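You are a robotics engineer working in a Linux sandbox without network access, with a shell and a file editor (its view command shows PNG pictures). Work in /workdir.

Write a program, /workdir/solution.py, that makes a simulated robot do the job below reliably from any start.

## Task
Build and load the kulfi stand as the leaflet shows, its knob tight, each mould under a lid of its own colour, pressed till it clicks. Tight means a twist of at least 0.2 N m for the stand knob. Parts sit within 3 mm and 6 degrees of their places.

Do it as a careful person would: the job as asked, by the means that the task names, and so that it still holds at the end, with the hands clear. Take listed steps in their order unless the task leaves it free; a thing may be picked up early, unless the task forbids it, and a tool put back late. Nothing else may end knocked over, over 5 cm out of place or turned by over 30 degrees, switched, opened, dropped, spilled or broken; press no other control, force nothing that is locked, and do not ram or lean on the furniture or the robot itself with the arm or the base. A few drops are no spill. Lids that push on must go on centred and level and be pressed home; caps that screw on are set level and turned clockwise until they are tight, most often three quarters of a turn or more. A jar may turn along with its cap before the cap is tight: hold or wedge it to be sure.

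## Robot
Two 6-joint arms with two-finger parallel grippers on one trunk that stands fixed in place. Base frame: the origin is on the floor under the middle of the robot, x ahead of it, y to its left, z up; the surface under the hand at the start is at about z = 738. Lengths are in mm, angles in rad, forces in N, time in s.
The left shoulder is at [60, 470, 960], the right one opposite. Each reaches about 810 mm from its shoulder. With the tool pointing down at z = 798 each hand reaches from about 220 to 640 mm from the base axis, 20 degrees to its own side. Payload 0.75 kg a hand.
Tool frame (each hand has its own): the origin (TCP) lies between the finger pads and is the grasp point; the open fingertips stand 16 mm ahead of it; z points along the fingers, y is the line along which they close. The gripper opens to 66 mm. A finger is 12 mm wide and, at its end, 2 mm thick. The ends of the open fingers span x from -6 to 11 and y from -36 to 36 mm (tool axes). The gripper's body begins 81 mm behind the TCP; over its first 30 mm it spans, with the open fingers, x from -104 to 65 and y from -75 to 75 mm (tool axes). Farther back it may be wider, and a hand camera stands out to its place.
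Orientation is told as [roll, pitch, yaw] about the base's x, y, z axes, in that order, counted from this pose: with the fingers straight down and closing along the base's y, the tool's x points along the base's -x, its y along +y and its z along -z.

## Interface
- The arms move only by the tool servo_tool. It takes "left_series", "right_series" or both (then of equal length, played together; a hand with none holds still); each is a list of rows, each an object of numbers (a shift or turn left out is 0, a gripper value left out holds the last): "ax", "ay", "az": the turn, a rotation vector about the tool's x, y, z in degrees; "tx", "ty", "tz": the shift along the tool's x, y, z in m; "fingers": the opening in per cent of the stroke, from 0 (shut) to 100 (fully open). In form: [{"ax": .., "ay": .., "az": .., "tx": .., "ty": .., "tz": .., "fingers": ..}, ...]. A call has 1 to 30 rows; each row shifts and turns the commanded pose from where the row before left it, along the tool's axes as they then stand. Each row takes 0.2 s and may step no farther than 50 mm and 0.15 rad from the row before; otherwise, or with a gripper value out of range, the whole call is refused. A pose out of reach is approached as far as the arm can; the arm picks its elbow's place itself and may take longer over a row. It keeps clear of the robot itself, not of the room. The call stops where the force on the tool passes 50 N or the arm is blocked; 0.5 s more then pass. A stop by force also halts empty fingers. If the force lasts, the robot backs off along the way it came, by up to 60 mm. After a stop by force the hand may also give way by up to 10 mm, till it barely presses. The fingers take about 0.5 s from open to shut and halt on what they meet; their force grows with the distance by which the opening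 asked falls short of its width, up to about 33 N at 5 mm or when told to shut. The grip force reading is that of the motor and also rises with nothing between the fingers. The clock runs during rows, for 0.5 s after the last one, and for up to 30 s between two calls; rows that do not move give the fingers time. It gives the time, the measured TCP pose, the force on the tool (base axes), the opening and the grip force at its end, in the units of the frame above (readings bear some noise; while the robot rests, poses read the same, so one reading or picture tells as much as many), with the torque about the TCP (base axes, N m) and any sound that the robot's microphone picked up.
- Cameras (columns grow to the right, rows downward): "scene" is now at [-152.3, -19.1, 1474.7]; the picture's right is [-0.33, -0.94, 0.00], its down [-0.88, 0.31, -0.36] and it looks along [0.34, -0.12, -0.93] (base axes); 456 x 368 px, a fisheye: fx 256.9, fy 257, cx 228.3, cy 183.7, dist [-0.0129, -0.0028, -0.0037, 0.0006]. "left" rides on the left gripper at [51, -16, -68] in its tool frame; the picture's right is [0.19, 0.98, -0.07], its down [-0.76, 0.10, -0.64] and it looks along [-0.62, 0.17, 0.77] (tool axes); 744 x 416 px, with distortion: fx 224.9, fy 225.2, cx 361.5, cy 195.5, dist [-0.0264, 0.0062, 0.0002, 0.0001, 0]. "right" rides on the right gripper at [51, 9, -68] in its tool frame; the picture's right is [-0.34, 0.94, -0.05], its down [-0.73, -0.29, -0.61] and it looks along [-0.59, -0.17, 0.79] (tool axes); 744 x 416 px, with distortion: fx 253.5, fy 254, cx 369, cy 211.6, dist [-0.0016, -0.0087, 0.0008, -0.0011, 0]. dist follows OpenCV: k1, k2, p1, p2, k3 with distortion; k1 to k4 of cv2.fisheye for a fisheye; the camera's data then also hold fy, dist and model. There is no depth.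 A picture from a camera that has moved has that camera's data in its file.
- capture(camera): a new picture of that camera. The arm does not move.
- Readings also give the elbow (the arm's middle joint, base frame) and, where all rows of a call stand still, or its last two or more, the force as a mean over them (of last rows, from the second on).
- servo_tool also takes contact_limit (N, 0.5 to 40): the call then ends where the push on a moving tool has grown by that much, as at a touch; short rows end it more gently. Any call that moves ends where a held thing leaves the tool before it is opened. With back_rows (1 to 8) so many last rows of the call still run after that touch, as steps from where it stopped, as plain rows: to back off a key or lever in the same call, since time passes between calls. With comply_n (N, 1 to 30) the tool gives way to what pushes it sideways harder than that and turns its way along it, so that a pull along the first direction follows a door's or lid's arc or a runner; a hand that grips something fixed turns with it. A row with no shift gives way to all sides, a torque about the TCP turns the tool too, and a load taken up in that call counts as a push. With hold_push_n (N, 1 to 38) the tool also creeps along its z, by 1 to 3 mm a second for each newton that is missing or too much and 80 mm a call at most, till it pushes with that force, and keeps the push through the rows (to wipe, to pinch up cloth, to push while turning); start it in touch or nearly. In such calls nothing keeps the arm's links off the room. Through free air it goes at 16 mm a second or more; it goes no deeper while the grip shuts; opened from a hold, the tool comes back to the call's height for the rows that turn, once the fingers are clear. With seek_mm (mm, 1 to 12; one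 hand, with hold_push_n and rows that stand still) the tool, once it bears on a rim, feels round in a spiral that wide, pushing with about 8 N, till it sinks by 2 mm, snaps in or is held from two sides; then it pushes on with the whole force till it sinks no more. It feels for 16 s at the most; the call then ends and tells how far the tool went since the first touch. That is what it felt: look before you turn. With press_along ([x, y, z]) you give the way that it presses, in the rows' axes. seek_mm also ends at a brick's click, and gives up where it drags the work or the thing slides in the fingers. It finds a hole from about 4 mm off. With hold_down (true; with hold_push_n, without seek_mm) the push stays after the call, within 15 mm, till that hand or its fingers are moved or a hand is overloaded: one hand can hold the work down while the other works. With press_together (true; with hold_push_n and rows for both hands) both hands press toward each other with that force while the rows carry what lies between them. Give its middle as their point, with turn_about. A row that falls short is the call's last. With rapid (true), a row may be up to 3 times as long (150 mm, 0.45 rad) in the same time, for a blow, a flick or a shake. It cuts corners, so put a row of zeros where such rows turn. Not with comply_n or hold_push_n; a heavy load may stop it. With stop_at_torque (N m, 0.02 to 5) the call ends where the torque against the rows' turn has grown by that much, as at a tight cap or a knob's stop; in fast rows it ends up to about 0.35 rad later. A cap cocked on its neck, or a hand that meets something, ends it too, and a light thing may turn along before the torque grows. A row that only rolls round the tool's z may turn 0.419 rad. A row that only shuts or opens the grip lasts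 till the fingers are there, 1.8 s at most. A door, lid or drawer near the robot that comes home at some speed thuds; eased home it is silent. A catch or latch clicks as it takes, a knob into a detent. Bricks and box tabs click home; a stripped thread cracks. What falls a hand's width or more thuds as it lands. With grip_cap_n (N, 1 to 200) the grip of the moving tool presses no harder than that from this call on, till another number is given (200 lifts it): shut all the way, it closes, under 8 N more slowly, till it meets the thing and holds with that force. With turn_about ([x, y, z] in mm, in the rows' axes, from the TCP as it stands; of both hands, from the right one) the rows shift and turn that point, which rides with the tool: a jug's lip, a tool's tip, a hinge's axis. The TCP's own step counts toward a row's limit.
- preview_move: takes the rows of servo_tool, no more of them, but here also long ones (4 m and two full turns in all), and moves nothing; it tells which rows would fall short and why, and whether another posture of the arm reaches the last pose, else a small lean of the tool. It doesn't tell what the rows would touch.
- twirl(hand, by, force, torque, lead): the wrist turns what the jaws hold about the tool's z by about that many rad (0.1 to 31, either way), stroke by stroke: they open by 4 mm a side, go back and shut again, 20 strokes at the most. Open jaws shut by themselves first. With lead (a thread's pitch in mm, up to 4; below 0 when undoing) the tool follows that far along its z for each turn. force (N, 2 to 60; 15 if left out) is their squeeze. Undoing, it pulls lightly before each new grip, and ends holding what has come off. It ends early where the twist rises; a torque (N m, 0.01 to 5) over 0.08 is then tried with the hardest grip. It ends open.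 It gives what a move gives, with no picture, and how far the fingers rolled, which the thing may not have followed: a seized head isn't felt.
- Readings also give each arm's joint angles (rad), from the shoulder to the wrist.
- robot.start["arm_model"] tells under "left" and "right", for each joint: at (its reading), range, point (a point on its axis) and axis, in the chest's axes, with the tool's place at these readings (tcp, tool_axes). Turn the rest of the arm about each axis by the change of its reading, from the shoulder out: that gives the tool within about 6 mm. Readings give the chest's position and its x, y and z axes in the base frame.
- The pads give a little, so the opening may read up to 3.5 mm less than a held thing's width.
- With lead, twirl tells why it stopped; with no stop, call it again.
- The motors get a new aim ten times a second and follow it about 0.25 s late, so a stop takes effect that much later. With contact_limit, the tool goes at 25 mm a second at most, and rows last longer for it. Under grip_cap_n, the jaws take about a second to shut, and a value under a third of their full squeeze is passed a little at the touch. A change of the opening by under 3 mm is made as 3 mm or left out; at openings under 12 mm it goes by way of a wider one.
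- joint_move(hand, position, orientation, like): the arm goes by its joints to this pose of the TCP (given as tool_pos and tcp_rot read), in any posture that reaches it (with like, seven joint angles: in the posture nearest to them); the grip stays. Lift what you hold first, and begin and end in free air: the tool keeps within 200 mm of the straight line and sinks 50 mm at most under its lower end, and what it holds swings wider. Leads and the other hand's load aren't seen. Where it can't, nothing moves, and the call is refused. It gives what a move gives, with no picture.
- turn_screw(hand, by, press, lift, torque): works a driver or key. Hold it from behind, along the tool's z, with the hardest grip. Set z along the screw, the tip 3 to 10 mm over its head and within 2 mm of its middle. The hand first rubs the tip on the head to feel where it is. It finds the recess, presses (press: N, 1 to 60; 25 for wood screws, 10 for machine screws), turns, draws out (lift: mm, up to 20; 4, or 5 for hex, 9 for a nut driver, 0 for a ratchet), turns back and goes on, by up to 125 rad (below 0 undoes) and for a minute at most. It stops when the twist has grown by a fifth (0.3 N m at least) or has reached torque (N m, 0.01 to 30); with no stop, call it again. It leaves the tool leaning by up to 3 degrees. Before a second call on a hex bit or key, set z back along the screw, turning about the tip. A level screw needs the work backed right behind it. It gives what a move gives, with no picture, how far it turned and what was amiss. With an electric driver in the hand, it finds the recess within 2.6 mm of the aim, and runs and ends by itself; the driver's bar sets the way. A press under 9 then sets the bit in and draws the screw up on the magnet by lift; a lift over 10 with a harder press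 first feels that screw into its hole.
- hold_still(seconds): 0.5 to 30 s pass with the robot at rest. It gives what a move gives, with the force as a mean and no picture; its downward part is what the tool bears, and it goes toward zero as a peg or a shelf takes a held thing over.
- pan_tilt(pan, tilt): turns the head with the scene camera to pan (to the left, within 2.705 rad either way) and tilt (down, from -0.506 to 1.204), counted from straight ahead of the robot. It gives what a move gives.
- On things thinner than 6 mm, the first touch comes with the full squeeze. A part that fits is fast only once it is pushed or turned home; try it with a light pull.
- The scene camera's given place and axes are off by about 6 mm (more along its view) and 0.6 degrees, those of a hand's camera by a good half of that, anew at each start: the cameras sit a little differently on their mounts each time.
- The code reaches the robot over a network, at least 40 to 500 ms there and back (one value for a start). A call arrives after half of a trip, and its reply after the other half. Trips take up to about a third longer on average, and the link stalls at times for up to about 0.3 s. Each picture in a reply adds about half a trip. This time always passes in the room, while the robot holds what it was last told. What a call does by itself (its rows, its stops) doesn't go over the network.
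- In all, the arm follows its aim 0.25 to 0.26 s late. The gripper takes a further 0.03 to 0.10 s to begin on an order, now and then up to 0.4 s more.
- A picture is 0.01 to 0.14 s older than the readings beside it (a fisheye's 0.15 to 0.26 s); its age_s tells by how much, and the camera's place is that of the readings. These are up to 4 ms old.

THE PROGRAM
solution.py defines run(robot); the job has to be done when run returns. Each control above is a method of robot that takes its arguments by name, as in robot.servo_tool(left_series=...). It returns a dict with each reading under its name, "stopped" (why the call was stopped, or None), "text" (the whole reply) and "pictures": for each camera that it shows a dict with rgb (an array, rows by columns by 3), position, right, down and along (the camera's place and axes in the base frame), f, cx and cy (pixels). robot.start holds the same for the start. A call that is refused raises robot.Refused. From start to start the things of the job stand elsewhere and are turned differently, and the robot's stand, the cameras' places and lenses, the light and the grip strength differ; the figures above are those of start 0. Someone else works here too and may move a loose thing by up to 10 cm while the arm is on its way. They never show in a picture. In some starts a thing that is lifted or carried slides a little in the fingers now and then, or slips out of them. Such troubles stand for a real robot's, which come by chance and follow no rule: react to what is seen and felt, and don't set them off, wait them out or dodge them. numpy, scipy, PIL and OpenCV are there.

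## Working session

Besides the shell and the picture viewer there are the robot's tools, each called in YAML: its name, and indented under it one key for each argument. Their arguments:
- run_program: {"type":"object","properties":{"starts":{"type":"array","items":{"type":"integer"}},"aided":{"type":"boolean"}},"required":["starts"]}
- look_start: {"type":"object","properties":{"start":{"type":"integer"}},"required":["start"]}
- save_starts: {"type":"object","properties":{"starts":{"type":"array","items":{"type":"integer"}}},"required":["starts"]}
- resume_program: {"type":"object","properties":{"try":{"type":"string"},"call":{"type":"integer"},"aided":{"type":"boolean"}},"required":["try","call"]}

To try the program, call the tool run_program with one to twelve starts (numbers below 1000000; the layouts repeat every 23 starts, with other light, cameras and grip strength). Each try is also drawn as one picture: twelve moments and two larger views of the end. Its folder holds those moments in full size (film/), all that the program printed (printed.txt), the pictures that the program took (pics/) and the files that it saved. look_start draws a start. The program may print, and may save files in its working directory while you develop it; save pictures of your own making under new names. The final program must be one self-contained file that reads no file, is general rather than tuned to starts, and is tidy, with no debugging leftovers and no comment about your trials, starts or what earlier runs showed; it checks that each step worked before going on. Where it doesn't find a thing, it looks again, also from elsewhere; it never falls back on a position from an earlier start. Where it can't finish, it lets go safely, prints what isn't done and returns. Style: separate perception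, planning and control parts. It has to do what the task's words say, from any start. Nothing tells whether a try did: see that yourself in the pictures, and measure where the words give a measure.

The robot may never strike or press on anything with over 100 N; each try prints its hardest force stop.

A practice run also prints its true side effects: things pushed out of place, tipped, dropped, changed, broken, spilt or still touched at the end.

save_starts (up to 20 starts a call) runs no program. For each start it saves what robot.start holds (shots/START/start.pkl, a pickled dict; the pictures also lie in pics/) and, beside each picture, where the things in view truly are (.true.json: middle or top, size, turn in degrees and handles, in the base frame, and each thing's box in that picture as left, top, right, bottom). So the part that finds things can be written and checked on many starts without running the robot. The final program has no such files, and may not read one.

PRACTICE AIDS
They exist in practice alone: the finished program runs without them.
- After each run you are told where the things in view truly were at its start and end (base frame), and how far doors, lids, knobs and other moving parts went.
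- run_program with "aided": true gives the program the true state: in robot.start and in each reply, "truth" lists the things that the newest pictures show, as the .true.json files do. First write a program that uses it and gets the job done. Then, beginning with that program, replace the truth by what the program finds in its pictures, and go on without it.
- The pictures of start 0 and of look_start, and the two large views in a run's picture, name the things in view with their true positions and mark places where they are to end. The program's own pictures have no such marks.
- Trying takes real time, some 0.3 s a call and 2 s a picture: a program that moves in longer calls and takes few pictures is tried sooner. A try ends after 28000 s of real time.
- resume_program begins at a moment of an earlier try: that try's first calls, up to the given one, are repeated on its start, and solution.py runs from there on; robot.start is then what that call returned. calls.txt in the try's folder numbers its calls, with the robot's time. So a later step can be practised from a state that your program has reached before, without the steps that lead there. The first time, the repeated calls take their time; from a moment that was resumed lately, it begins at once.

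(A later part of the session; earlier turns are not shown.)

```bash
cd /workdir && cat src/f_*.py src/g_*.py
```

```text
# ----------------------------------------------------------------------------------------------
# Perception: finding a thing again, on the table or in the hand
# ----------------------------------------------------------------------------------------------

def vacant(places, parts):
    places = places[(places[:, 0] > 200) & (places[:, 0] < LEAFLETS[0] + 15)]
    for part in parts:
        places = places[length(level(places - part.pose.p)) > 0.8 * part.radius]
    return places


def recognise(views, thing, places, cover, count=1, yaws=(0.0,), free_height=True):
    """The exact pose of a part or the stand, if it shows at one of the places; else None.
    Away from where it was, it has to show more clearly."""
    shape, kind = thing.edges, thing.kind
    matches = best_first(match for yaw in yaws for match in search(
        views, shape, about(2, yaw) @ thing.pose.R, thing.scale, places, count, blur=1.6, hidden=0.2))
    fits = [fit(views, shape, match.pose, thing.scale, (8, 8, 5 * free_height), kind.wobble, 0.2 * (kind is DISC),
                kind.focus, reaches=(6, 4, 3, 2, 2), cover=cover) for match in matches[:count]]
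    best = max(fits, key=lambda found: found.support * min(found.seen, 0.6))
    unmoved = length(level(best.pose.p - thing.pose.p)) < 3
    clear = best.support > (0.48 if unmoved else 0.6) and best.seen > (0.1 if isinstance(thing, Stand) else 0.25)
    return best.pose if clear else None


def find_hold(view, part, hold):
    """How the hand truly holds a part, given how it is thought to; None if the part is not there."""
    tool = view.model.tool(view.state)
    shift, tilt = ((3, 3, 0.2), 0.002) if part.kind is KNOB else ((3, 3, 3), 0.1)
    found = fit([view], part.edges, tool @ hold.inverse(), part.scale, shift, tilt, 0.05 * (part.kind is DISC),
                part.kind.grip[1], reaches=(10, 7, 4, 3, 2, 2))
    return found.pose.inverse() @ tool if found.support > 0.4 else None


# ----------------------------------------------------------------------------------------------
# Planning: free room, viewpoints, grasps and routes
# ----------------------------------------------------------------------------------------------

# Boxes round the gripper's rail, the housing behind it and the wrist: spans in x, y and z.
HAND_BOXES = [((-35, 35), (-75, 75), (-111, -81)), ((-104, -35), (-30, 30), (-120, -90)),
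              ((-35, 35), (-35, 35), (-230, -200))]

LEFT_WALL = 590.0           # y
PLATFORM = (215.0, 835.0)   # x of the front edge and z of the top of the robot's own platform
PAD = np.array([2.5, 0.0, 13.0])    # where the fingertips meet a part, in the tool frame
ON_AXIS = np.array([0.7, 0.0, 13.0])    # the same for a part that the wrist is to turn
DEEP = np.array([2.0, 0.0, 2.0])        # and for one that is dragged
TRAY = 8.0                  # thickness
CUPS = 38.0                 # height above the table of the cups in which the moulds wait


def hand_points(model, gap):
    """Points on a hand with its camera, in the tool frame."""
    boxes = HAND_BOXES + [model.mount().p[:, None] + [(-10, 17), (-12, 12), (-20, 10)]]
    grids = [itertools.product(*(np.linspace(low, high, 2 + int((high - low) / 32)) for low, high in box))
             for box in boxes]
    return np.concatenate([finger_points(gap, -1), finger_points(gap, 1), list(itertools.chain(*grids))])


class Room:
    """What a hand keeps clear of: the furniture, and the given parts as upright columns."""

    def __init__(self, floor, parts):
        self.floor = floor
        self.columns = np.array([
            [*part.at(z) + UP * radius * part.scale * length(part.pose.R[:2, 2]), radius * part.scale]
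            for part in parts for radius, z in part.kind.profile[1::2]]).reshape(-1, 4)

    def clearance(self, points):
        x, y, z = points.reshape(-1, 3).T
        beside = np.hypot(x[:, None] - self.columns[:, 0], y[:, None] - self.columns[:, 1]) - self.columns[:, 3]
        gaps = [np.maximum(beside, z[:, None] - self.columns[:, 2]), z - self.floor, LEFT_WALL - y,
                LEAFLETS[0] + LEAFLETS[1] * (z - self.floor) - x, np.maximum(x - PLATFORM[0], z - PLATFORM[1])]
        return min(gap.min(initial=np.inf) for gap in gaps)


def viewpoint(model, target, yaw, lean, distance, gaze=20 * DEG):
    """The tool pose that shows a target at some distance, by the angle gaze off the fingers' way."""
    axes = tool_axes(yaw, lean)
    return Pose(target - axes @ (model.mount().p + distance * np.array([-np.sin(gaze), 0, np.cos(gaze)])), axes)


def viewpoints(model, room, target, choices, spare=30.0):
    """Those tool poses that the arm can safely take, for choices of (yaw off its own line, lean, distance)."""
    poses = []
    for yaw, lean, distance in choices:
        yaw = bearing(target - model.shoulder) + np.sign(model.shoulder[1]) * yaw * DEG
        q = model.angles(viewpoint(model, target, yaw, lean * DEG, distance))
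        if model.margin(q) > -0.1 and room.clearance(model.tool(q).at(hand_points(model, OPEN))) > spare:
            poses.append(model.tool(q))
    return poses


def hold_on(part, lean):
    """The tool's pose in the frame of a part that it grips."""
    axes = tool_axes(0.0, lean)
    return Pose(part.kind.grip[1] * part.scale * UP - axes @ {"knob": ON_AXIS, "base": DEEP}.get(part.kind.name, PAD), axes)


def opening(part):
    """The gap at which the fingers pass a part freely."""
    return 2 * part.kind.grip[0] * part.scale + 13


def best_spin(model, room, part, pose, hold, pull=(0, 0, 0), roll=0.0):
    """The part's pose, turned about its own axis to where the hand holds it best: clear of things, with
    the wrist rolled as asked and the fingers closing along a pull. None if it can't be held at all."""
    points, options = hand_points(model, opening(part)), []
    for yaw in np.arange(0, 360, 7.5) * DEG:
        spun = pose @ upright(np.zeros(3), yaw)
        low, high = (model.angles(spun.moved(lift * UP) @ hold) for lift in (0, part.height + 40))
        margin = min(model.margin(low), model.margin(high))
        clearance = room.clearance((spun @ hold).at(points)) if margin > 0 else 0
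        if clearance > 1:
            ease = min(clearance / 8, 1) + min(2 * margin, 0.5) - 0.2 * abs(low[3]) - 0.1 * abs(low[5] - roll)
            options.append(Match(ease - abs(spun.R[:, 0] @ pull), spun))
    return best_first(options)[0].pose if options else None


def plan_grasp(model, room, part, target, steepest=60, pull=(0, 0, 0)):
    """The tool pose that grips a part, leaning as little as is needed to bring it to a target too."""
    for lean in sorted(range(-steepest, steepest + 1, 5), key=lambda lean: abs(lean) + 12 * (lean < 0)):
        hold = hold_on(part, lean * DEG)
        start = best_spin(model, room, part, part.pose, hold, pull)
        if start and best_spin(model, room, part, target, hold):
            return start @ hold
    return None


# How a kind of part goes onto the part that carries it. mouth and rest: the heights of its foot above
# the carrier's at which it enters and at which it comes to rest; steepest: how far the hand may lean,
# in degrees; aside: how far off it is held to leave the seat in view; roll: where the wrist should be.
Fitting = namedtuple("Fitting", "mouth rest steepest aside roll", defaults=(60, 0.0, 0.0))
FITTINGS = {
    "tube": Fitting(79.3, 9.0),
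    "disc": Fitting(79.3, 51.4, aside=185),
    "knob": Fitting(79.3, 74.6, steepest=0, roll=-2.3),
    "mould": Fitting(3.5, -42.4),
    "lid": Fitting(91.7, 86.1, steepest=15, aside=55),
}


class Seat:
    """The place of a part on its carrier."""

    def __init__(self, part, carrier, offset=(0, 0, 0)):
        self.part, self.carrier, self.offset = part, carrier, offset
        self.fitting = FITTINGS[part.kind.name]

    def at(self, height):
        return upright(self.carrier.pose.at((self.offset + height * UP) * self.carrier.scale))

    def mouth(self):
        return self.at(self.fitting.mouth)

    def rest(self):
        return self.at(self.fitting.rest)

    def is_taken(self):
        off = self.part.pose.p - self.rest().p
        return length(level(off)) < 6 and -10 < off[2] < 4


def loading_holes(disc, model):
    """The disc's holes in clockwise order, beginning with the three that are farthest from an arm."""
    farthest = length(disc.pose.at(HOLE_PLACES) - model.shoulder).argmax()
    return HOLE_PLACES[(farthest + 1 - np.arange(6)) % 6]


def stand_place(left, right, stand, others):
    """A place to which the stand can slide, and where both hands reach it from straight above.
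    None if it stands about as well where it is."""
    places = np.vstack([stand.pose.p, table_places(stand.pose.p[2], 5.0)])
    ways = places - stand.pose.p
    free = places[:, 0] > PLATFORM[0] + stand.radius + 15
    for part in others:
        beside = level(part.pose.p - stand.pose.p)
        nearest = ways * np.clip(ways @ beside / (length(ways) ** 2 + 1e-9), 0, 1)[:, None]
        free &= length(beside - nearest) > min(stand.radius + part.radius + 20, length(beside) - 2)
    reach = np.maximum(length(level(places - right.shoulder)),
                       length(level(places - left.shoulder)) + HOLE_RING * stand.scale - 20)
    best = np.where(free, reach, np.inf).argmin()
    return upright(places[best]) if reach[0] > reach[best] + 14 else None


def spare_places(part, others, table):
    """Free places on the bare strip of the table in front of the boards, the nearest first."""
    places = np.array([(300, y, table) for y in range(-400, 401, 40)])
    for other in others:
        places = places[length(level(places - other.pose.p)) > part.radius + other.radius + 40]
    return [upright(place) for place in sorted(places, key=lambda place: length(place - part.pose.p))]


def straight(model, start, end):
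    """Joint angles along a straight line between two tool poses."""
    spin = turn_vector(end.R @ start.R.T)
    shares = np.linspace(0, 1, 2 + int(length(end.p - start.p) / 10 + length(spin) / 0.1))
    return np.array([model.angles(Pose(start.p + share * (end.p - start.p), turn(share * spin) @ start.R))
                     for share in shares])


def route(model, room, points, start, goal, spare=20.0):
    """Legs of joint angles: straight up, across above all that is in the way, and straight down."""
    for height in min(start.p[2], goal.p[2]) + np.arange(0, 400, 15):
        up, down = (straight(model, end, end.moved(UP * max(height - end.p[2], 0))) for end in (start, goal))
        across = np.linspace(up[-1], down[-1], 24)
        if all(room.clearance(model.tool(q).at(points)) > spare for q in across):
            return [up, across, down[::-1]]
    return None
```

```bash
cd /workdir && cat src/h_*.py
```

```text
# ----------------------------------------------------------------------------------------------
# Control: one arm
# ----------------------------------------------------------------------------------------------

class Trouble(Exception):
    """A step did not work."""


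class Snug(Trouble):
    """A turn ended because its torque had grown."""


class Arm:
    """Moves an arm by its joints and makes up for their softness and friction.

    goal is where the joints are meant to be, aim what they are told in order to get there.
    """

    STIFFNESS = np.array([43, 265, 227, 10.4, 37, 10.4]) * 1000     # N mm / rad
    DESCENT = np.array([1, 1, 1, 1, -1, 1])                         # how joints turn as the tool sinks

    def __init__(self, robot, name):
        self.robot, self.name = robot, name
        self.model = ArmModel(robot.start, name)
        self.reading = robot.start
        self.aim = self.goal = self.angles()
        self.direction = self.DESCENT
        self.trim = np.zeros(6)
        self.load = self.hold = None        # the part in the hand, and the tool's pose in its frame
        self.snaps = 0                      # how many have been heard
        self.anchor()

    def anchor(self):
        """Gives the aim as an absolute pose, so that the steps that follow start from a known one."""
        pose = self.model.forward(self.aim)
        with suppress(self.robot.Refused):
            self.reading = self.robot.joint_move(
                hand=self.name, position=pose.p.tolist(), like=self.reading[f"{self.name}_joint angles"],
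                orientation=Rotation.from_matrix(pose.R @ TOOL_DOWN).as_euler("xyz").tolist())

    def angles(self):
        return self.model.inverse(read_pose(self.reading, self.name))

    def pose(self):
        return self.model.tool(self.angles())

    def goal_pose(self):
        return self.model.tool(self.goal)

    def load_pose(self):
        return self.pose() @ self.hold.inverse()

    def gap(self):
        return self.reading[f"{self.name}_finger_gap"]

    def torque(self):
        """The torque with which the load resists a clockwise turn."""
        return self.reading[f"{self.name}_moment"][2]

    def grips(self, part):
        """Whether the fingers stand as far apart as the part is thick."""
        return -4.5 < self.gap() - 2 * part.kind.grip[0] * part.scale < 2.5

    def points(self):
        """Points on the hand and its load, in the tool frame."""
        points = hand_points(self.model, self.gap())
        return np.vstack([points, self.hold.local(self.load.surface())]) if self.load else points

    def look(self):
        return self.model.view(self.robot.capture(camera=self.name)["pictures"][self.name], self.gap())

    def lag(self, q):
        """How far the joints come to rest off their aim: by their sag, and by friction against the way they turn."""
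        weight = 0.0425 * length(level(self.model.forward(q).p - self.model.shoulder))
        return ([0, weight + 5, 7, 0, 0, 0] - self.direction * [2, weight - 1, 5, 3, 3, 2.5]) / 1000

    def send(self, aims, gap=None, **options):
        """Plays joint aims as rows of servo_tool."""
        rows = []
        for aim in aims:
            whole = self.model.forward(self.aim).inverse() @ self.model.forward(aim)
            widest = 0.14 if np.any(aim[:5] != self.aim[:5]) else 0.41
            count = 1 + int(max(length(whole.p) / 46, length(turn_vector(whole.R)) / widest))
            for q in np.linspace(self.aim, aim, count + 1)[1:]:
                step = self.model.forward(self.aim).inverse() @ self.model.forward(q)
                values = np.concatenate([step.p / 1000, turn_vector(step.R) / DEG]).round(9).tolist()
                rows.append(dict(zip(("tx", "ty", "tz", "ax", "ay", "az"), values)))
                self.aim = q
        if gap is not None:
            rows[0]["fingers"] = float(np.clip(100 * gap / OPEN, 0, 100))
        for first in range(0, len(rows), 30):
            self.reading = self.robot.servo_tool(**{f"{self.name}_series": rows[first:first + 30]}, **options)
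            text = self.reading["text"]
            self.snaps += "snap" in text or "click" in text
            if self.reading["stopped"] or "out of reach" in text:
                self.aim = self.goal = self.angles()
                raise (Snug if "torque grew" in text else Trouble)(self.reading["stopped"] or "a pose was out of reach")

    def follow(self, legs, step=40.0, gap=None):
        """Goes along legs of joint angles, each eased in and out, by at most step mm a row."""
        aims = []
        for leg in legs:
            leg = np.vstack([self.goal, leg])
            strides = np.maximum(length(np.diff(self.model.forward(leg).p, axis=0)), 200 * length(np.diff(leg, axis=0)))
            way = np.concatenate([[0], np.cumsum(strides)])
            times = np.linspace(0, 1, 2 + int(1.5 * way[-1] / step + min(way[-1], 2)))[1:]
            for gone in way[-1] * times**2 * (3 - 2 * times):
                q = np.array([np.interp(gone, way, angles) for angles in leg.T])
                self.direction = np.where(abs(q - self.goal) > 1e-4, np.sign(q - self.goal), self.direction)
                self.goal = q
                aims.append(q - self.lag(q) + self.trim)
        self.send(aims + aims[-1:], gap)

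    def travel(self, goal, room, spare=20.0):
        legs = route(self.model, room, self.points(), self.goal_pose(), goal, spare)
        if legs is None:
            raise Trouble(f"the {self.name} hand has no free way")
        self.trim = np.zeros(6)
        self.follow(legs)
        self.anchor()

    def move(self, goal, step=10.0, gap=None):
        """Goes straight to a tool pose."""
        self.follow([straight(self.model, self.goal_pose(), goal)], step, gap)

    def dip(self, q, depth):
        """Joint angles that take the tool lower by the shoulder alone, which is the truest way."""
        return q + np.eye(6)[1] * depth / length(level(self.model.forward(q).p - self.model.shoulder))

    def settle(self, goal, point, tolerance, above=0.0, tries=4):
        """Hovers where a dip leads a point of the tool to its goal. The joints stick a little
        differently each time, so the arm comes in anew till the point is within the tolerance."""
        q = self.dip(self.model.angles(goal), -above)
        slopes = self.model.jacobian(q, self.model.forward(q).at(point))
        sinking = np.sign(np.linalg.solve(slopes, [0, 0, -1, 0, 0, 0]) + 2e-4 * self.DESCENT)
        sinking[1] = 1
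        for _ in range(tries):
            self.follow([q - 0.014 * sinking, q], 10.0)
            miss = self.pose().at(point) - self.model.tool(q).at(point)
            if length(miss - slopes[:3, 1] * miss[2] / slopes[2, 1]) < tolerance and abs(miss[2]) < 1.5 + above / 2:
                return
            self.retrim()

    def sink(self, depth):
        self.follow([self.dip(self.goal, depth)], 3.0)

    def dwell(self, goal):
        """Stays at a tool pose without pressing on anything: in the middle of the joints' friction."""
        self.goal, self.direction = self.model.angles(goal), np.zeros(6)
        self.send(np.linspace(self.aim, self.goal - self.lag(self.goal) + self.trim, 4)[1:])

    def rest(self):
        self.trim = np.zeros(6)
        self.dwell(self.pose())

    def retrim(self):
        """Makes up for most of the way by which the free arm has missed its goal."""
        self.trim = np.clip(self.trim + 0.6 * (self.goal - self.angles()), -0.02, 0.02)

    def roll(self, angle, step=0.4, **options):
        """Turns the last joint alone."""
        turned = np.eye(6)[5] * angle
        self.goal = self.goal + turned
        self.send(self.aim + np.linspace(0, turned, 2 + int(abs(angle) / step))[1:], **options)

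    def push(self, force):
        """Raises by some newtons the force with which the tool bears down."""
        give = -force * self.model.jacobian(self.goal, self.model.forward(self.goal).at(PAD))[2] / self.STIFFNESS
        self.send(self.aim + np.linspace(0, give, 3 + int(abs(force) / 4))[1:])

    def grip(self, gap):
        self.send([self.aim] * 3, gap)


# ----------------------------------------------------------------------------------------------
# Control: handling the parts
# ----------------------------------------------------------------------------------------------

PECKS = [0.5 * np.sqrt(k) * heading(2.4 * k) for k in range(16)]
STROKE = 2.5        # the wrist's roll to either side while screwing
PITCH = 1.0         # of the knob's thread
THREAD = 6.5        # how far the knob can go down it
TIGHT = 0.42        # N m; twice what is asked, as the reading has the wrist's friction in it
FIRMEST = 44        # N on a lid


def take(arm, part, grasp):
    """Comes down on a part from above and grips it."""
    above = grasp.moved(UP * (part.height - part.kind.grip[1] * part.scale + 10))
    arm.move(above, gap=opening(part))
    arm.settle(above, PAD, 0.7)
    arm.move(grasp, 5)
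    arm.grip(0)
    arm.load, arm.hold = part, part.pose.inverse() @ arm.pose()
    if not arm.grips(part):
        release(arm)
        raise Trouble(f"the fingers missed the {part}")


def release(arm):
    with suppress(Trouble):
        arm.rest()
    arm.grip(opening(arm.load))
    arm.load = None
    arm.move(arm.goal_pose().moved(50 * UP))
    arm.grip(OPEN)


def drag(arm, place):
    """Slides the load over the table. The soft arm falls short, so it aims farther till it is there."""
    grasp = aim = arm.goal_pose()
    for _ in range(4):
        missing = level(place.p - arm.pose().at(PAD))
        if length(missing) < 4:
            break
        aim = aim.moved(missing)
        arm.move(aim, 12)
    arm.move(grasp.moved(level(arm.pose().at(PAD) - grasp.at(PAD))))


def height_over(arm, pose):
    return arm.load_pose().p[2] - pose.p[2]


def hover(arm, pose, tolerance, above=0.0):
    """Brings the load's foot to a pose, or to where a dip leads it there."""
    arm.settle(pose @ arm.hold, arm.hold.local(np.zeros(3)), tolerance, above)


def peck(arm, pose, depth):
    """Dips the load through a pose and tells how far below that it got."""
    hover(arm, pose, 0.5, above=4)
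    arm.sink(height_over(arm, pose) + depth)
    return -height_over(arm, pose)


def enter(arm, mouth):
    """Feels for the rim of a close fit, then pecks round its middle till the load slips in.
    Returns the mouth as felt."""
    mouth = mouth.moved(-UP * peck(arm, mouth.moved(3.5 * (mouth @ arm.hold).R[:, 1]), 4))
    for offset in PECKS:
        arm.sink(-12)
        if peck(arm, mouth.moved(offset), 6) > 2.5:
            return mouth.moved(level(arm.load_pose().p - mouth.p))
    raise Trouble(f"the {arm.load} did not enter its seat")


def lower(arm, rest):
    """Lowers the load by stages, and checks that something bears it at the right height."""
    while True:
        height = max(height_over(arm, rest) - 14, -7)
        arm.move(rest.moved(height * UP) @ arm.hold, 5)
        if height_over(arm, rest) > max(height, 0) + 6:
            jiggle(arm, rest)
        elif height == -7:
            break
    if height_over(arm, rest) < -4.5:
        raise Trouble(f"nothing bears the {arm.load}")
    arm.load.pose = rest


def jiggle(arm, rest):
    """Frees a load that has caught on a ledge, by leaning it lightly to all sides."""
    caught = height_over(arm, rest)
    for way in heading(np.array([180, 0, 90, 270, 135, 315, 225, 45]) * DEG):
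        arm.move(rest.moved(rest.R @ way * 4.5 + (caught - 5) * UP) @ arm.hold, 4)
        if height_over(arm, rest) < caught - 1.5:
            return
    raise Trouble(f"the {arm.load} stuck on its way down")


def screw(arm):
    """Turns the knob down stroke by stroke, following it along its thread, till it is tight."""
    start, sunk = arm.load.pose, 0.0
    for _ in range(14):
        arm.rest()
        arm.push(5)
        try:
            arm.roll(STROKE - arm.goal[5], 0.2, stop_at_torque=0.14)
        except Snug:
            if tighten(arm):
                return
        sunk = min(sunk + PITCH * (arm.angles()[5] + STROKE) / (2 * np.pi), THREAD)
        arm.load.pose = start.moved(-sunk * UP)
        regrip(arm, -STROKE - arm.angles()[5])
    raise Trouble("the knob did not become tight")


def tighten(arm):
    """Turns the snug knob on by small steps, bearing down so that the stand stays put."""
    arm.rest()
    arm.push(18)
    for _ in range(9):
        arm.roll(0.05)
        if arm.torque() > TIGHT:
            return True
    return arm.torque() > 0.75 * TIGHT


def regrip(arm, roll=0.0):
    """Opens the fingers, rolls the wrist and grips the load anew."""
    arm.rest()
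    arm.grip(opening(arm.load))
    arm.roll(roll)
    arm.retrim()
    arm.dwell(Pose((arm.load.pose @ arm.hold).p, arm.goal_pose().R))
    arm.grip(0)
    if not arm.grips(arm.load):
        raise Trouble(f"the {arm.load} is gone")


def press(arm, snaps):
    """Bears down on the lid harder and harder, till more snaps than the given count have been heard."""
    for _ in range(2):
        arm.rest()
        for _ in range(FIRMEST // 4):
            arm.push(4)
            if arm.snaps > snaps:
                arm.push(4)
                return
        regrip(arm)
    raise Trouble(f"the {arm.load} did not click")
```

```bash
cd /workdir && cat src/i_*.py src/j_*.py
```

```text
# ----------------------------------------------------------------------------------------------
# The bench: what is known of the things on it, and where the hands go to look at them
# ----------------------------------------------------------------------------------------------

TABLE = 738.0       # roughly, till the survey has measured it
HEAD_POSES = [(0.05, 0.8), (0.2, 0.9), (-0.1, 0.7)]

# Viewpoints as (yaw off the arm's line, lean, distance).
SURVEY_OWN_SIDE = [(0, 30, 330), (-30, 20, 260), (-85, 0, 250), (0, 5, 230), (85, 0, 250), (55, 25, 280)]
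SURVEY_MIDDLE = [(45, 15, 300), (-5, 15, 260)]
LEAFLET_LOOKS = [(0, 35, 300), (25, 35, 250)]
CLOSE_LOOKS = [(yaw, 15, 200) for yaw in (-50, -25, 0, 25, 50)]
WIDE_LOOKS = [(yaw, 10, 300) for yaw in (0, 40)]


class Bench:
    def __init__(self, robot):
        self.robot = robot
        self.arms = self.left, self.right = [Arm(robot, hand) for hand in HANDS]
        self.away = set(self.arms)      # the arms that are not parked
        self.head = HeadModel()
        self.table = TABLE
        self.parts = []
        self.stand = self.order = None

    def part(self, kind):
        return next(part for part in self.parts if part.kind is kind)

    def others(self, thing=None):
        without = self.stand.parts if isinstance(thing, Stand) else [thing]
        return [part for part in self.parts if part not in without]

    def holder(self, part):
        return next((arm for arm in self.arms if arm.load is part), None)

    def free_arms(self, point):
        """The arms that hold nothing, the one nearer to a point first."""
        return sorted((arm for arm in self.arms if not arm.load), key=lambda arm: length(arm.model.shoulder - point))

    def room(self, without=None, floor=CUPS):
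        return Room(self.table + floor, [part for part in self.others(without) if not self.holder(part)])

    def go(self, arm, pose, spare=20.0):
        """Takes one hand to a pose, once the other one is out of the way."""
        for other in self.away - {arm}:
            self.park(other)
        self.away.add(arm)
        arm.travel(pose, self.room(), spare)

    def park(self, arm):
        pose = Pose(np.array([270, np.sign(arm.model.shoulder[1]) * 440, 1000]), TOOL_DOWN)
        if arm.load:
            pose = Pose(pose.p + [60, 0, -60], tool_axes(0.0, np.arcsin(-arm.hold.R[2, 0])))
        arm.travel(pose, self.room())
        self.away.discard(arm)

    def looks(self, arm, target, choices):
        """Views of a target from the first and the last of the viewpoints; from farther off where need be."""
        for farther in range(0, 161, 40):
            poses = viewpoints(arm.model, self.room(), target, np.add(choices, [0, 0, farther]))
            if len(poses) > len(choices) / 2:
                break
        views = []
        for pose in poses[:1] + poses[1:][-1:]:
            self.go(arm, pose)
            views.append(arm.look())
        return views

    def survey(self):
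        """Finds all parts and the errors of arms and cameras, and reads the leaflet."""
        for pan, tilt in HEAD_POSES:
            self.robot.pan_tilt(pan=pan, tilt=tilt)
            for arm in self.arms:
                self.park(arm)
            for model in (self.head, self.left.model, self.right.model):
                model.errors = np.zeros_like(model.errors)
            overview = self.robot.capture(camera="scene")["pictures"]["scene"]
            self.parts = spot_kit(self.head.view(overview), TABLE)
            coloured = np.mean([part.at(part.kind.focus) for part in self.parts if part.colour], axis=0)
            left_views, right_views = self.tour(self.left, coloured), self.tour(self.right, self.part(DISC).pose.p)
            tube = self.part(TUBE)
            sightings = calibrate(self.head.view(overview), left_views + right_views, self.others(tube))
            if all(sum(sighting.view.model is arm.model for sighting in sightings) >= 8 for arm in self.arms):
                break
        else:
            raise Trouble("the parts could not be made out")
        self.stand = Stand(self.part(BASE))
        self.table, tube.scale = self.stand.pose.p[2], self.stand.scale
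        places = vacant(table_places(self.table + TRAY, 3.0), self.others(tube))
        tube.pose = recognise(right_views, tube, places[places[:, 1] < 100], self.others(tube), 3) or tube.pose
        self.order = self.read_order(left_views + right_views)

    def tour(self, arm, side):
        """Views of the arm's own side of the table and of the base, in many postures."""
        pictures, readings = [], []
        for target, choices in ((side, SURVEY_OWN_SIDE), (self.part(BASE).pose.p, SURVEY_MIDDLE)):
            for pose in viewpoints(arm.model, self.room(), target, choices, 40):
                self.go(arm, pose, 35)
                pictures.append(self.robot.capture(camera=arm.name)["pictures"][arm.name])
                readings.append(read_pose(arm.reading, arm.name))
        arm.model.find_mount(pictures, readings)
        return [arm.model.view(picture, OPEN) for picture in pictures]

    def read_order(self, views):
        """The order of colours that most views of the leaflet show. Looks again till two of them agree."""
        votes = Counter()
        pages = (np.array([LEAFLETS[0] + 50, y, self.table + 100]) for y in (0, 150, -150, 300, -300))
        for batch in itertools.chain([views], (self.looks(self.free_arms(page)[0], page, LEAFLET_LOOKS) for page in pages)):
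            votes.update(filter(None, (read_leaflet(view, self.table) for view in batch)))
            if max(votes.values(), default=0) > 1:
                break
        if not votes:
            raise Trouble("the leaflet could not be read")
        return votes.most_common(1)[0][0]

    def find(self, views, thing, middle, radius, **options):
        """Places a thing anew if the views show it within a radius of a point, and tells whether they do."""
        places = middle + level_grid(radius, min(radius / 4, 2.5))
        if radius > 30:
            places = np.vstack([vacant(places, self.others(thing)), middle + level_grid(8, 2)])
            options.update(count=3, yaws=np.arange(-30, 30, 6) * DEG if thing.kind is DISC else [0.0])
        pose = views and recognise(views, thing, places, [part for part in self.parts if part is not thing], **options)
        thing.pose = pose or thing.pose
        return bool(pose)

    def locate(self, thing):
        """Looks at a thing from two sides, where it should be or else wherever it seems to be. Returns the views."""
        for guess in itertools.chain([thing.pose.p], self.sweep(thing)):
            views = self.looks(self.free_arms(guess)[0], guess + thing.kind.focus * UP, CLOSE_LOOKS)
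            if self.find(views, thing, guess, 120):
                return views
        raise Trouble(f"the {thing} was not found")

    def sweep(self, thing):
        """Looks over the whole table, near a lost thing's last place first, and yields where it seems to be."""
        last = level(thing.pose.p) + (self.table + TRAY / 2) * UP
        patches = [np.array([x, y, last[2]]) for x in (340, 580) for y in range(-360, 501, 210)]
        for patch in [last] + sorted(patches, key=lambda patch: length(patch - last)):
            if self.find(self.looks(self.free_arms(patch)[0], patch, WIDE_LOOKS), thing, patch, 170):
                yield thing.pose.p


# ----------------------------------------------------------------------------------------------
# The job
# ----------------------------------------------------------------------------------------------

TRIES = 8       # at each step


class Job:
    def __init__(self, robot):
        self.bench = Bench(robot)

    def perform(self):
        self.bench.survey()
        for seat in self.seats():
            self.persist(seat)

    def seats(self):
        """The leaflet's steps in their order. Each one is worked out when those before it are done."""
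        bench = self.bench
        for kind in (TUBE, DISC, KNOB):
            yield Seat(bench.part(kind), bench.part(BASE))
        bench.locate(bench.stand)
        for colour, hole in zip(bench.order, loading_holes(bench.part(DISC), bench.left.model)):
            yield Seat(self.handiest(MOULD, colour), bench.part(DISC), hole)
        for mould in [part for part in bench.stand.parts if part.kind is MOULD]:
            yield Seat(self.handiest(LID, mould.colour), mould)

    def handiest(self, kind, colour):
        loose = [part for part in self.bench.others(self.bench.stand) if part.kind is kind and part.colour == colour]
        return min(loose, key=lambda part: length(part.pose.p - self.bench.left.model.shoulder))

    def persist(self, seat):
        """Tries a step till it has worked, looking at things anew after each failure."""
        for failures in range(TRIES):
            try:
                if failures:
                    self.recover(regrasp=failures % 3 == 0)
                self.bring_stand()
                self.install(seat)
                self.bench.stand.parts.append(seat.part)
                return
            except Trouble as trouble:
                print(f"Fitting the {seat.part}: {trouble}.")
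        raise Trouble(f"the {seat.part} could not be fitted")

    def recover(self, regrasp):
        for arm in self.bench.arms:
            if arm.load and not arm.grips(arm.load):
                arm.load.pose = upright(level(arm.load_pose().p) + self.bench.table * UP)
                release(arm)
            elif arm.load and regrasp and arm.load.kind is not MOULD:
                self.set_down(arm)
        self.bench.locate(self.bench.stand)

    def bring_stand(self):
        """Slides the stand, which is too heavy to lift, to where both hands work on it well."""
        bench, stand = self.bench, self.bench.stand
        while stand_place(bench.left.model, bench.right.model, stand, bench.others(stand)):
            views = bench.locate(stand)
            place = stand_place(bench.left.model, bench.right.model, stand, bench.others(stand))
            if place is None:
                return
            arm, way = bench.free_arms(stand.pose.p)[0], place.p - stand.pose.p
            handle = [part for part in stand.parts if not part.colour][-1]
            grasp = plan_grasp(arm.model, bench.room(handle, 0), handle, handle.pose.moved(way), pull=unit(way))
            self.pick(arm, handle, grasp, views)
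            try:
                drag(arm, place)
            finally:
                stand.pose = stand.pose.moved(level(arm.pose().at(PAD) - stand.pose.p))
                release(arm)
            bench.locate(stand)
            if length(place.p - stand.pose.p) > 0.8 * length(way):
                raise Trouble("the stand did not come along")

    def install(self, seat):
        bench, part = self.bench, seat.part
        arm = bench.holder(part)
        if arm is None:
            views = bench.locate(part)
            if seat.is_taken() and part.kind not in (KNOB, LID):
                return
            arm = self.fetch(seat, views)
        snaps = arm.snaps
        if not seat.is_taken():
            self.insert(arm, seat)
        try:
            if part.kind is KNOB:
                screw(arm)
            elif part.kind is LID:
                press(arm, snaps)
        finally:
            release(arm)
        if part.kind not in (KNOB, LID):
            self.check(arm, seat)

    def fetch(self, seat, views):
        """Grips a part so that it can go on its seat, if need be after moving it nearer. Returns the arm."""
        bench, part = self.bench, seat.part
        for _ in range(3):
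            for arm in bench.free_arms(part.pose.p):
                grasp = plan_grasp(arm.model, bench.room(part, 0), part, seat.rest(), seat.fitting.steepest)
                if grasp:
                    self.pick(arm, part, grasp, views)
                    return arm
            arm = bench.free_arms(part.pose.p)[0]
            place = spare_places(part, bench.others(part), bench.table)[0]
            self.pick(arm, part, plan_grasp(arm.model, bench.room(part, 0), part, place), views)
            self.set_down(arm)
            views = bench.locate(part)
        raise Trouble("no grip suits its seat")

    def pick(self, arm, part, grasp, views):
        """Grips a part after a last look from close by, which shows whether it is still there."""
        if grasp is None:
            raise Trouble(f"the {part} cannot be reached")
        thing = self.bench.stand if part in self.bench.stand.parts else part
        planned = part.at(part.kind.grip[1])
        self.bench.go(arm, grasp.moved(-50 * grasp.R[:, 2]))
        last = [arm.look()]
        if not (self.bench.find(last, thing, thing.pose.p, 4) and self.bench.find(views + last, thing, thing.pose.p, 4)):
            raise Trouble(f"the {thing} is no longer where it was")
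        take(arm, part, grasp.moved(part.at(part.kind.grip[1]) - planned))

    def carry(self, arm, pose, roll=0.0):
        """The load's pose at a place, turned to where the arm holds it best."""
        pose = best_spin(arm.model, self.bench.room(floor=0), arm.load, pose, arm.hold, roll=roll)
        if pose is None:
            raise Trouble(f"the {arm.load} cannot be brought to its place")
        return pose

    def set_down(self, arm):
        place = self.carry(arm, spare_places(arm.load, self.bench.others(arm.load), self.bench.table)[0])
        self.bench.go(arm, place.moved(30 * UP) @ arm.hold)
        arm.hold = find_hold(arm.look(), arm.load, arm.hold) or arm.hold
        lower(arm, place)
        release(arm)

    def aim(self, arm, seat):
        """Carries the load to above its seat and looks at both. Returns the load's pose in the seat's mouth."""
        bench, part, stand = self.bench, arm.load, self.bench.stand
        for _ in range(3):
            mouth = Pose(seat.mouth().p, self.carry(arm, seat.rest(), seat.fitting.roll).R)
            above = mouth.moved(22 * UP) @ arm.hold
            bench.go(arm, above.moved(above.R[:, 1] * np.copysign(seat.fitting.aside, above.local(part.pose.p)[1])))
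            view = arm.look()
            arm.hold = find_hold(view, part, arm.hold) or arm.hold
            part.pose = arm.load_pose()
            if not any(bench.find([view], stand, stand.pose.p, radius, free_height=False) for radius in (25, 130)):
                raise Trouble("the stand is no longer where it was")
            if seat.carrier.kind is MOULD and not bench.find([view], seat.carrier, seat.carrier.pose.p, 4, free_height=False):
                continue
            if length(seat.mouth().p - mouth.p) < 8:
                mouth = Pose(seat.mouth().p, mouth.R)
                if seat.fitting.aside:
                    bench.go(arm, mouth.moved(22 * UP) @ arm.hold)
                return mouth
        raise Trouble("its seat does not show clearly")

    def insert(self, arm, seat):
        mouth = self.aim(arm, seat)
        if seat.part.kind is MOULD:
            hover(arm, mouth, 1.0, above=4)
        else:
            mouth = enter(arm, mouth)
        lower(arm, mouth.moved(seat.rest().p - seat.mouth().p))

    def check(self, arm, seat):
        """Looks whether the part that the hand has just let go of sits on its seat."""
        views = [arm.look()]
        self.bench.find(views, self.bench.stand, self.bench.stand.pose.p, 20, free_height=False)
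        if not (self.bench.find(views, seat.part, seat.rest().p, 4) and seat.is_taken()):
            raise Trouble("it does not show on its seat")

    def withdraw(self):
        """Sets down whatever is still held and takes the hands clear."""
        for arm in self.bench.arms:
            with suppress(Trouble):
                if arm.load:
                    self.set_down(arm)
                self.bench.park(arm)


def run(robot):
    job = Job(robot)
    try:
        job.perform()
        print("The stand is built and loaded.")
    except Trouble as trouble:
        undone = ", ".join(map(str, job.bench.others(job.bench.stand))) or "all parts"
        print(f"Stopped because {trouble}. Not fitted: {undone}.")
    job.withdraw()
```

```bash
cd /workdir && cat dev/dbg.py dev/lg.sh dev/show.py dev/multi.py dev/sub.py mk.sh; cat src/e_*.py; ls runs | tail -8
```

```text
import pickle,time,traceback,sys
np.set_printoptions(suppress=True,linewidth=220,precision=2)
OUT=open('out.txt','w');VIEWS=[];TRUTH=[None];T0=time.time()
def log(*a): print(*a,file=OUT,flush=True)
cn=dict(yell='yellow',mang='yellow',pink='pink',rose='pink',gree='green',pist='green')
def dots(im,view,shape,pose,u,col,k=1,r=10,cover=()):
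    o=outline(view,shape,pose,u,cover);px=view.project(pose.at(o.points))
    for p in px[o.exposed&view.visible(px)]: cv2.circle(im,tuple((((p+.5)*k-.5)*16).clip(-1e5,1e5).astype(int).tolist()),r,col,-1,cv2.LINE_AA,4)
class Spy:
    def __init__(s,r): s.r=r;s.start=r.start;s.Refused=r.Refused;s.n=0;s.pic=None
    def __getattr__(s,k):
        def f(**a):
            x=getattr(s.r,k)(**a);s.n+=1;SPY[0]=s
            if x.get('truth'): TRUTH[0]=x['truth']
            s.t=x.get('time',getattr(s,'t',0))
            if k=='capture': s.pic=x['pictures'][a['camera']]
            extra=[l for l in x['text'].split('\n') if l and not l.startswith(('time','left_','right_','chest','head','left j','right j'))]
            if extra and k!='capture': log('   #%d %s: %s'%(s.n,k,' / '.join(extra)[:400]))
            return x
        return f
SPY=[None]
_look=Arm.look
def look(s):
    v=_look(s);v.n=SPY[0].n;v.rec=dict(n=v.n,hand=s.name,pic=dict(SPY[0].pic,rgb=cv2.imencode('.png',SPY[0].pic['rgb'])[1]),gap=s.gap(),fits=[],truth=TRUTH[0]);VIEWS.append(v.rec);return v
Arm.look=look
_fit=fit
def fit(views,shape,pose,scale,*a,**k):
    f=_fit(views,shape,pose,scale,*a,**k)
    if hasattr(views[-1],'rec'):
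        fr=sys._getframe(1)
        while fr.f_code.co_name[0]=='<': fr=fr.f_back
        p=fr.f_locals.get('thing') or fr.f_locals.get('part');n=(p.kind.name,p.colour) if isinstance(p,Part) else None
        log('  fit',fr.f_code.co_name,p,[v.n for v in views if hasattr(v,'n')],'sup %.2f seen %.2f'%(f.support,f.seen),'p',f.pose.p.round(1),'d',(f.pose.p-pose.p).round(1),'ax',(f.pose.R[:2,2]/DEG).round(1))
        for v in views:
            if hasattr(v,'rec'): v.rec['fits']+=[((q.kind.name,q.colour),scale,tuple(f.pose@p.pose.inverse()@q.pose),f.support) for q in p.parts] if isinstance(p,Stand) else [(n,scale,tuple(f.pose),f.support)]
    return f
_settle=Arm.settle
def settle(s,goal,point,*a,**k):
    n=SPY[0].n;r=_settle(s,goal,point,*a,**k);log('  settle #%d tries'%SPY[0].n,SPY[0].n-n,s.pose().at(point)-goal.at(point),'trim',(s.trim*1e3).round(0));return r
Arm.settle=settle
def dump(job):
    pickle.dump((VIEWS,{a.name:{k:(tuple(v) if isinstance(v,Pose) else v) for k,v in a.model.__dict__.items()} for a in job.bench.arms}),open('views.pkl','wb'))
def truth_of(part):
    c=[t for t in TRUTH[0] if t['name'].endswith(part.kind.name) and cn.get(t['name'][:4])==part.colour]
    return min(c,key=lambda t:length(np.array(t['centre'])-part.pose.p)) if c else None
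import io,base64
STATE=None
class Pk(pickle.Pickler):
    def persistent_id(s,o):
        if isinstance(o,Spy): return 'robot'
        if isinstance(o,Kind): return o.name.upper()
        if isinstance(o,type) and globals().get(o.__name__) is o and o.__module__==__name__: return o.__name__
class Un(pickle.Unpickler):
    def persistent_load(s,k): return SPY[0] if k=='robot' else globals()[k]
def checkpoint(job,name,**extra):
    for a in job.bench.arms: a.reading={k:v for k,v in a.reading.items() if k not in('pictures','truth')}
    b=io.BytesIO();Pk(b).dump((job,extra));pickle.dump((SPY[0].n,b.getvalue()),open('ck_%s.pkl'%name,'wb'));log('CK',name,SPY[0].n,'t=%.0f'%(time.time()-T0))
def begin(robot):
    SPY[0]=Spy(robot)
    if STATE is None: return Job(SPY[0]),{}
    SPY[0].n=STATE[0];return Un(io.BytesIO(base64.b64decode(STATE[1]))).load()
def brief(arm):
    return '#%d %s'%(SPY[0].n,(arm.load_pose().p if arm.load else arm.pose().p).round(1))+' gap %.1f M %.2f Fz %.0f'%(arm.gap(),arm.torque(),arm.reading[arm.name+'_contact_force'][2])
def traced(name):
    f=globals()[name]
    def g(arm,*a,**k):
        n=SPY[0].n
        try: return f(arm,*a,**k)
        finally: log(' ',name,arm.name[0],'%d calls'%(SPY[0].n-n),brief(arm),*['to %s'%x.p.round(1) for x in a if isinstance(x,Pose) and name!='take'],*(['lean %.0f'%(np.arccos(-arm.pose().R[2,2])/DEG),'T',tshort(a[0])] if name=='take' else []))
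    globals()[name]=g
def tshort(part):
    t=TRUTH[0] and truth_of(part);return t and (t['centre'],t['tilt'],t['foot_top_z'][0])
for _n in 'take drag enter lower screw tighten regrip press'.split(): traced(_n)
_sink=Arm.sink
def sink(s,d):
    _sink(s,d)
    if d>0: log('   peck',brief(s))
Arm.sink=sink
_print=print
def print(*a,**k):
    if 'file' in k: _print(*a,**k)
    else: log('!!!! #%d'%SPY[0].n,*a);_print('#%d'%SPY[0].n,str(a[0])[:110])
_persist=Job.persist
def persist(s,seat):
    k=len(s.bench.stand.parts);checkpoint(s,str(k));log('=====',k,seat.part,'t=%.0f'%SPY[0].t);_persist(s,seat);log('  done',tshort(seat.part),tshort(s.bench.part(BASE)))
    if k>=LAST: raise Trouble('enough')
Job.persist=persist
LAST=99
def seats(s):
    b=s.bench;M=b.stand.parts
    while len(M)<16:
        k=len(M)-1
        if k<3: yield Seat(b.part((TUBE,DISC,KNOB)[k]),M[0]);continue
        if not hasattr(s,'holes'): b.locate(b.stand);s.holes=loading_holes(b.part(DISC),b.left.model)
        yield Seat(s.handiest(MOULD,b.order[k-3]),b.part(DISC),s.holes[k-3]) if k<9 else Seat(s.handiest(LID,M[k-5].colour),M[k-5])
Job.seats=seats
def run(robot):
    job,X=begin(robot);SPY[0].t=0
    try:
        if STATE is None: job.bench.survey();log(job.bench.order,'scale %.3f'%job.bench.stand.scale)
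        for seat in job.seats(): job.persist(seat)
        print('ALL DONE')
    except Trouble as e: print('STOP %s'%e)
    except Exception: log(traceback.format_exc());print('CRASH')
    try: job.withdraw()
    except Exception: log(traceback.format_exc())
    log('END t=%.0f real %.0f'%(SPY[0].t,time.time()-T0));dump(job)
#!/bin/bash
# lg.sh RUN from-pattern [to-pattern]
sed -n "/$2/,/${3:-^END}/p" /workdir/runs/$1/out.txt | grep -v "settle\|^CK" | awk '!(/ fit /&&/sup 0.[0-2]/)' | sed 's/recognise //; s/ calls//;s/  */ /g' | uniq -w 44 | cut -c1-150
from common import *
def load(run,only=None):
    R,M=pickle.load(open(glob.glob(f'/workdir/runs/{run}/views.pkl')[0],'rb'));models={}
    for h,d in M.items():
        m=ArmModel.__new__(ArmModel);m.__dict__.update(d);m.given_mount=Pose(*m.given_mount);models[h]=m
    V={}
    for r in R:
        if only and r['n'] not in only: continue
        if r['pic']['rgb'].ndim<3: r['pic']['rgb']=cv2.imdecode(r['pic']['rgb'],1)
        v=models[r['hand']].view(r['pic'],r['gap']);v.rec=r;V[r['n']]=v
    return V,models
def part_of(f): return Part(globals()[f[0][0].upper()],f[0][1],f[1],Pose(*f[2]))
def crop(v,p,size,draw=True,more=()):
    px=v.project(p.pose.at(p.surface()));lo=(px.min(0)-8).clip(0,[700,380]);hi=(px.max(0)+8).clip(40,[744,416]);k=size/(hi-lo).max()
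    lo=lo.astype(int);hi=hi.astype(int);im=cv2.resize(v.rgb.astype(np.uint8),None,fx=k,fy=k,interpolation=cv2.INTER_CUBIC)
    if draw:
        for q in (p,*more): dots(im,v,q.edges,q.pose,q.scale,(0,255,255) if q.colour else (255,0,0),k,14)
    a,b=(lo*k).astype(int),(hi*k).astype(int);im=im[a[1]:b[1],a[0]:b[0]].copy();cv2.putText(im,str(v.rec['n']),(2,12),0,.45,(255,255,0));return im
if __name__=='__main__':
    V,M=load(sys.argv[1],[int(n.strip('rf')) for n in sys.argv[4:]]);ims=[]
    for n in sys.argv[4:]:
        v=V[int(n.strip('rf'))];F=v.rec['fits']
        if 'f' in n or not F:
            im=v.rgb.astype(np.uint8)
            if 'r' not in n:
                for f in F:
                    if f[0]: p=part_of(f);dots(im,v,p.edges,p.pose,p.scale,(0,255,255) if f[3]>.6 else (255,0,0),1,12)
            cv2.putText(im,n,(2,12),0,.45,(255,255,0));ims.append(im if 'f' in n else cv2.resize(im,None,fx=int(sys.argv[2])/744,fy=int(sys.argv[2])/744))
        else: ims.append(crop(v,part_of(max(F[::-1],key=lambda f:f[3]>.3)),int(sys.argv[2]),'r' not in n))
    save(ims,int(sys.argv[3]))
from show import *
ims=[]
for a in sys.argv[2:]:
    r,n=a.split(':');k=int(n.strip('r'));V,M=load(r,[k]);v=V[k];im=v.rgb.astype(np.uint8);F=[f for f in v.rec['fits'] if f[0]]
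    bs=[i for i,f in enumerate(F) if f[0][0]=='base'];F=F[:bs[1]] if len(bs)>1 else F;P=[part_of(f) for f in F]
    if 'r' not in n:
      for p in P:
        sh=[e for e in p.edges if isinstance(e,Ring)];o=outline(v,sh,p.pose,p.scale,P);px=v.project(p.pose.at(o.points));off,ok=nearest_edges(v,o,px,2,1.5)
        for q,e,g,d in zip(px,o.exposed&v.visible(px),ok,off):
            if e: cv2.circle(im,tuple((q*16).astype(int).tolist()),20,(0,0,255) if g and abs(d)<.9 else (255,0,0),-1,cv2.LINE_AA,4)
    cv2.putText(im,a,(2,12),0,.45,(255,255,0));ims.append(im[:330,100:640])
save(ims,int(sys.argv[1]))
def sub(f,a,b):
    import glob;f=glob.glob('/workdir/src/%s*'%f)[0] if len(f)==1 else f
    s=open(f).read();assert s.count(a)==1,(f,a,s.count(a));open(f,'w').write(s.replace(a,b,1))
def cut(f,a,b,new):
    import glob;f=glob.glob('/workdir/src/%s*'%f)[0] if len(f)==1 else f
    s=open(f).read();i=s.index(a);j=s.index(b,i+1) if b else len(s);open(f,'w').write(s[:i]+new+s[j:])
#!/bin/bash
cd /workdir; cat src/*.py "$@" > solution.py
if [ -n "$CK" ]; then python - "$CK" >> solution.py <<'P'
import sys,base64,pickle
n,b=pickle.load(open(sys.argv[1],'rb'));print('STATE=(%d,%r)'%(n,base64.b64encode(b)));print('resume at call',n,file=sys.stderr)
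P
fi
# ----------------------------------------------------------------------------------------------
# Perception: the leaflet
# ----------------------------------------------------------------------------------------------

LEAFLETS = (715.0, 0.4)     # x of their foot, and how far they lean back for each mm of height


def leaflet_dots(view, table):
    """The coloured spots on the leaflets as (colour, place), in mm to the right and up the page."""
    right, up = np.meshgrid(np.arange(-450.0, 450), np.arange(300.0))
    page = [LEAFLETS[0] + 20, 0, table] + right[..., None] * [0, -1, 0] + up[..., None] * unit(UP + [LEAFLETS[1], 0, 0])
    image = sample(view.rgb * view.clear[..., None], view.project(page))
    dots = []
    for colour, paint in paints(image / bright_shade(image[20:130])).items():
        mask = cv2.morphologyEx((paint > 0.6).astype(np.uint8), cv2.MORPH_OPEN, np.ones((3, 3)))
        _, _, stats, middles = cv2.connectedComponentsWithStats(mask)
        dots += [(colour, np.append(middle, 0)) for middle, (_, _, width, height, _) in zip(middles, stats)
                 if 7 < min(width, height) and max(width, height) < 24]
    return dots


def read_leaflet(view, table):
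    """The colours in the order of loading: clockwise in the plan view, from its upper left. None if unclear."""
    dots = leaflet_dots(view, table)
    places = np.array([place for _, place in dots])
    rings = []
    for one, other in itertools.combinations(places, 2):
        middle, radius = (one + other) / 2, length(one - other) / 2
        if 14 < radius < 30:
            corners = middle + radius * heading(wrap(bearing(one - other), 60 * DEG) + (120 - 60 * np.arange(6)) * DEG)
            distances = length(corners[:, None] - places) / radius
            rings.append((distances.min(axis=1).max(), [dots[k][0] for k in distances.argmin(axis=1)]))
    error, order = min(rings, default=(1, []))
    return tuple(order) if error < 0.3 and sorted(order) == sorted(2 * COLOURS) else None


028_start3
029_start12
030_start100
030_start101
030_start102
030_start103
030_start105
030_start18
```

```bash
cd /workdir && cat runs/030_start103/printed.txt | head -30; grep -n "=====\|!!!!\|  done" runs/030_start103/out.txt | cut -c1-170
```

```text
#558 Fitting the yellow lid: the stand is no longer where it was.
#687 Fitting the pink lid: the pink lid is no longer where it was.
#765 Fitting the yellow lid: the stand is no longer where it was.
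#839 Fitting the yellow lid: the stand was not found.
#911 Fitting the yellow lid: the stand was not found.
#966 Fitting the yellow lid: the stand is no longer where it was.
#1040 Fitting the yellow lid: the stand was not found.
#1112 Fitting the yellow lid: the stand was not found.
#1168 Fitting the yellow lid: the stand is no longer where it was.
#1242 Fitting the yellow lid: the stand was not found.
#1242 STOP the yellow lid could not be fitted
3:===== 1 tube t=115
32:  done ([318.0, 28.0, 763.0], 0, 740.0) ([317.0, 28.0, 772.0], 0, 730.0)
34:===== 2 disc t=302
52:  done ([317.0, 28.0, 795.0], 0, 785.0) ([317.0, 28.0, 772.0], 0, 730.0)
54:===== 3 knob t=380
80:  done ([314.0, 23.0, 817.0], 0, 804.0) ([314.0, 23.0, 772.0], 0, 730.0)
85:===== 4 green mould t=631
99:  done ([379.0, 28.0, 789.0], 0, 740.0) ([315.0, 22.0, 772.0], 0, 730.0)
101:===== 5 pink mould t=697
115:  done ([353.0, -31.0, 789.0], 0, 740.0) ([316.0, 20.0, 772.0], 0, 730.0)
117:===== 6 yellow mould t=771
131:  done ([292.0, -38.0, 789.0], 0, 740.0) ([317.0, 19.0, 772.0], 0, 730.0)
133:===== 7 green mould t=837
147:  done ([256.0, 10.0, 789.0], 0, 740.0) ([318.0, 18.0, 772.0], 0, 730.0)
149:===== 8 pink mould t=903
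163:  done ([280.0, 68.0, 789.0], 0, 740.0) ([318.0, 18.0, 772.0], 0, 730.0)
165:===== 9 yellow mould t=974
179:  done ([344.0, 74.0, 789.0], 0, 740.0) ([318.0, 17.0, 772.0], 0, 730.0)
181:===== 10 green lid t=1046
200:  done ([381.0, 25.0, 842.0], 0, 831.0) ([318.0, 17.0, 772.0], 0, 730.0)
202:===== 11 pink lid t=1141
221:  done ([357.0, -33.0, 842.0], 0, 831.0) ([318.0, 17.0, 772.0], 0, 730.0)
223:===== 12 yellow lid t=1245
236:!!!! #558 Fitting the yellow lid: the stand is no longer where it was.
253:  done ([294.0, -41.0, 842.0], 0, 831.0) ([319.0, 17.0, 772.0], 0, 730.0)
255:===== 13 green lid t=1406
286:  done ([252.0, 21.0, 839.0], 19, 819.0) ([322.0, 15.0, 772.0], 0, 730.0)
288:===== 14 pink lid t=1599
293:!!!! #687 Fitting the pink lid: the pink lid is no longer where it was.
321:  done ([284.0, 65.0, 842.0], 0, 831.0) ([322.0, 15.0, 772.0], 0, 730.0)
323:===== 15 yellow lid t=1782
336:!!!! #765 Fitting the yellow lid: the stand is no longer where it was.
373:!!!! #839 Fitting the yellow lid: the stand was not found.
410:!!!! #911 Fitting the yellow lid: the stand was not found.
437:!!!! #966 Fitting the yellow lid: the stand is no longer where it was.
474:!!!! #1040 Fitting the yellow lid: the stand was not found.
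511:!!!! #1112 Fitting the yellow lid: the stand was not found.
538:!!!! #1168 Fitting the yellow lid: the stand is no longer where it was.
575:!!!! #1242 Fitting the yellow lid: the stand was not found.
576:!!!! #1242 STOP the yellow lid could not be fitted
```

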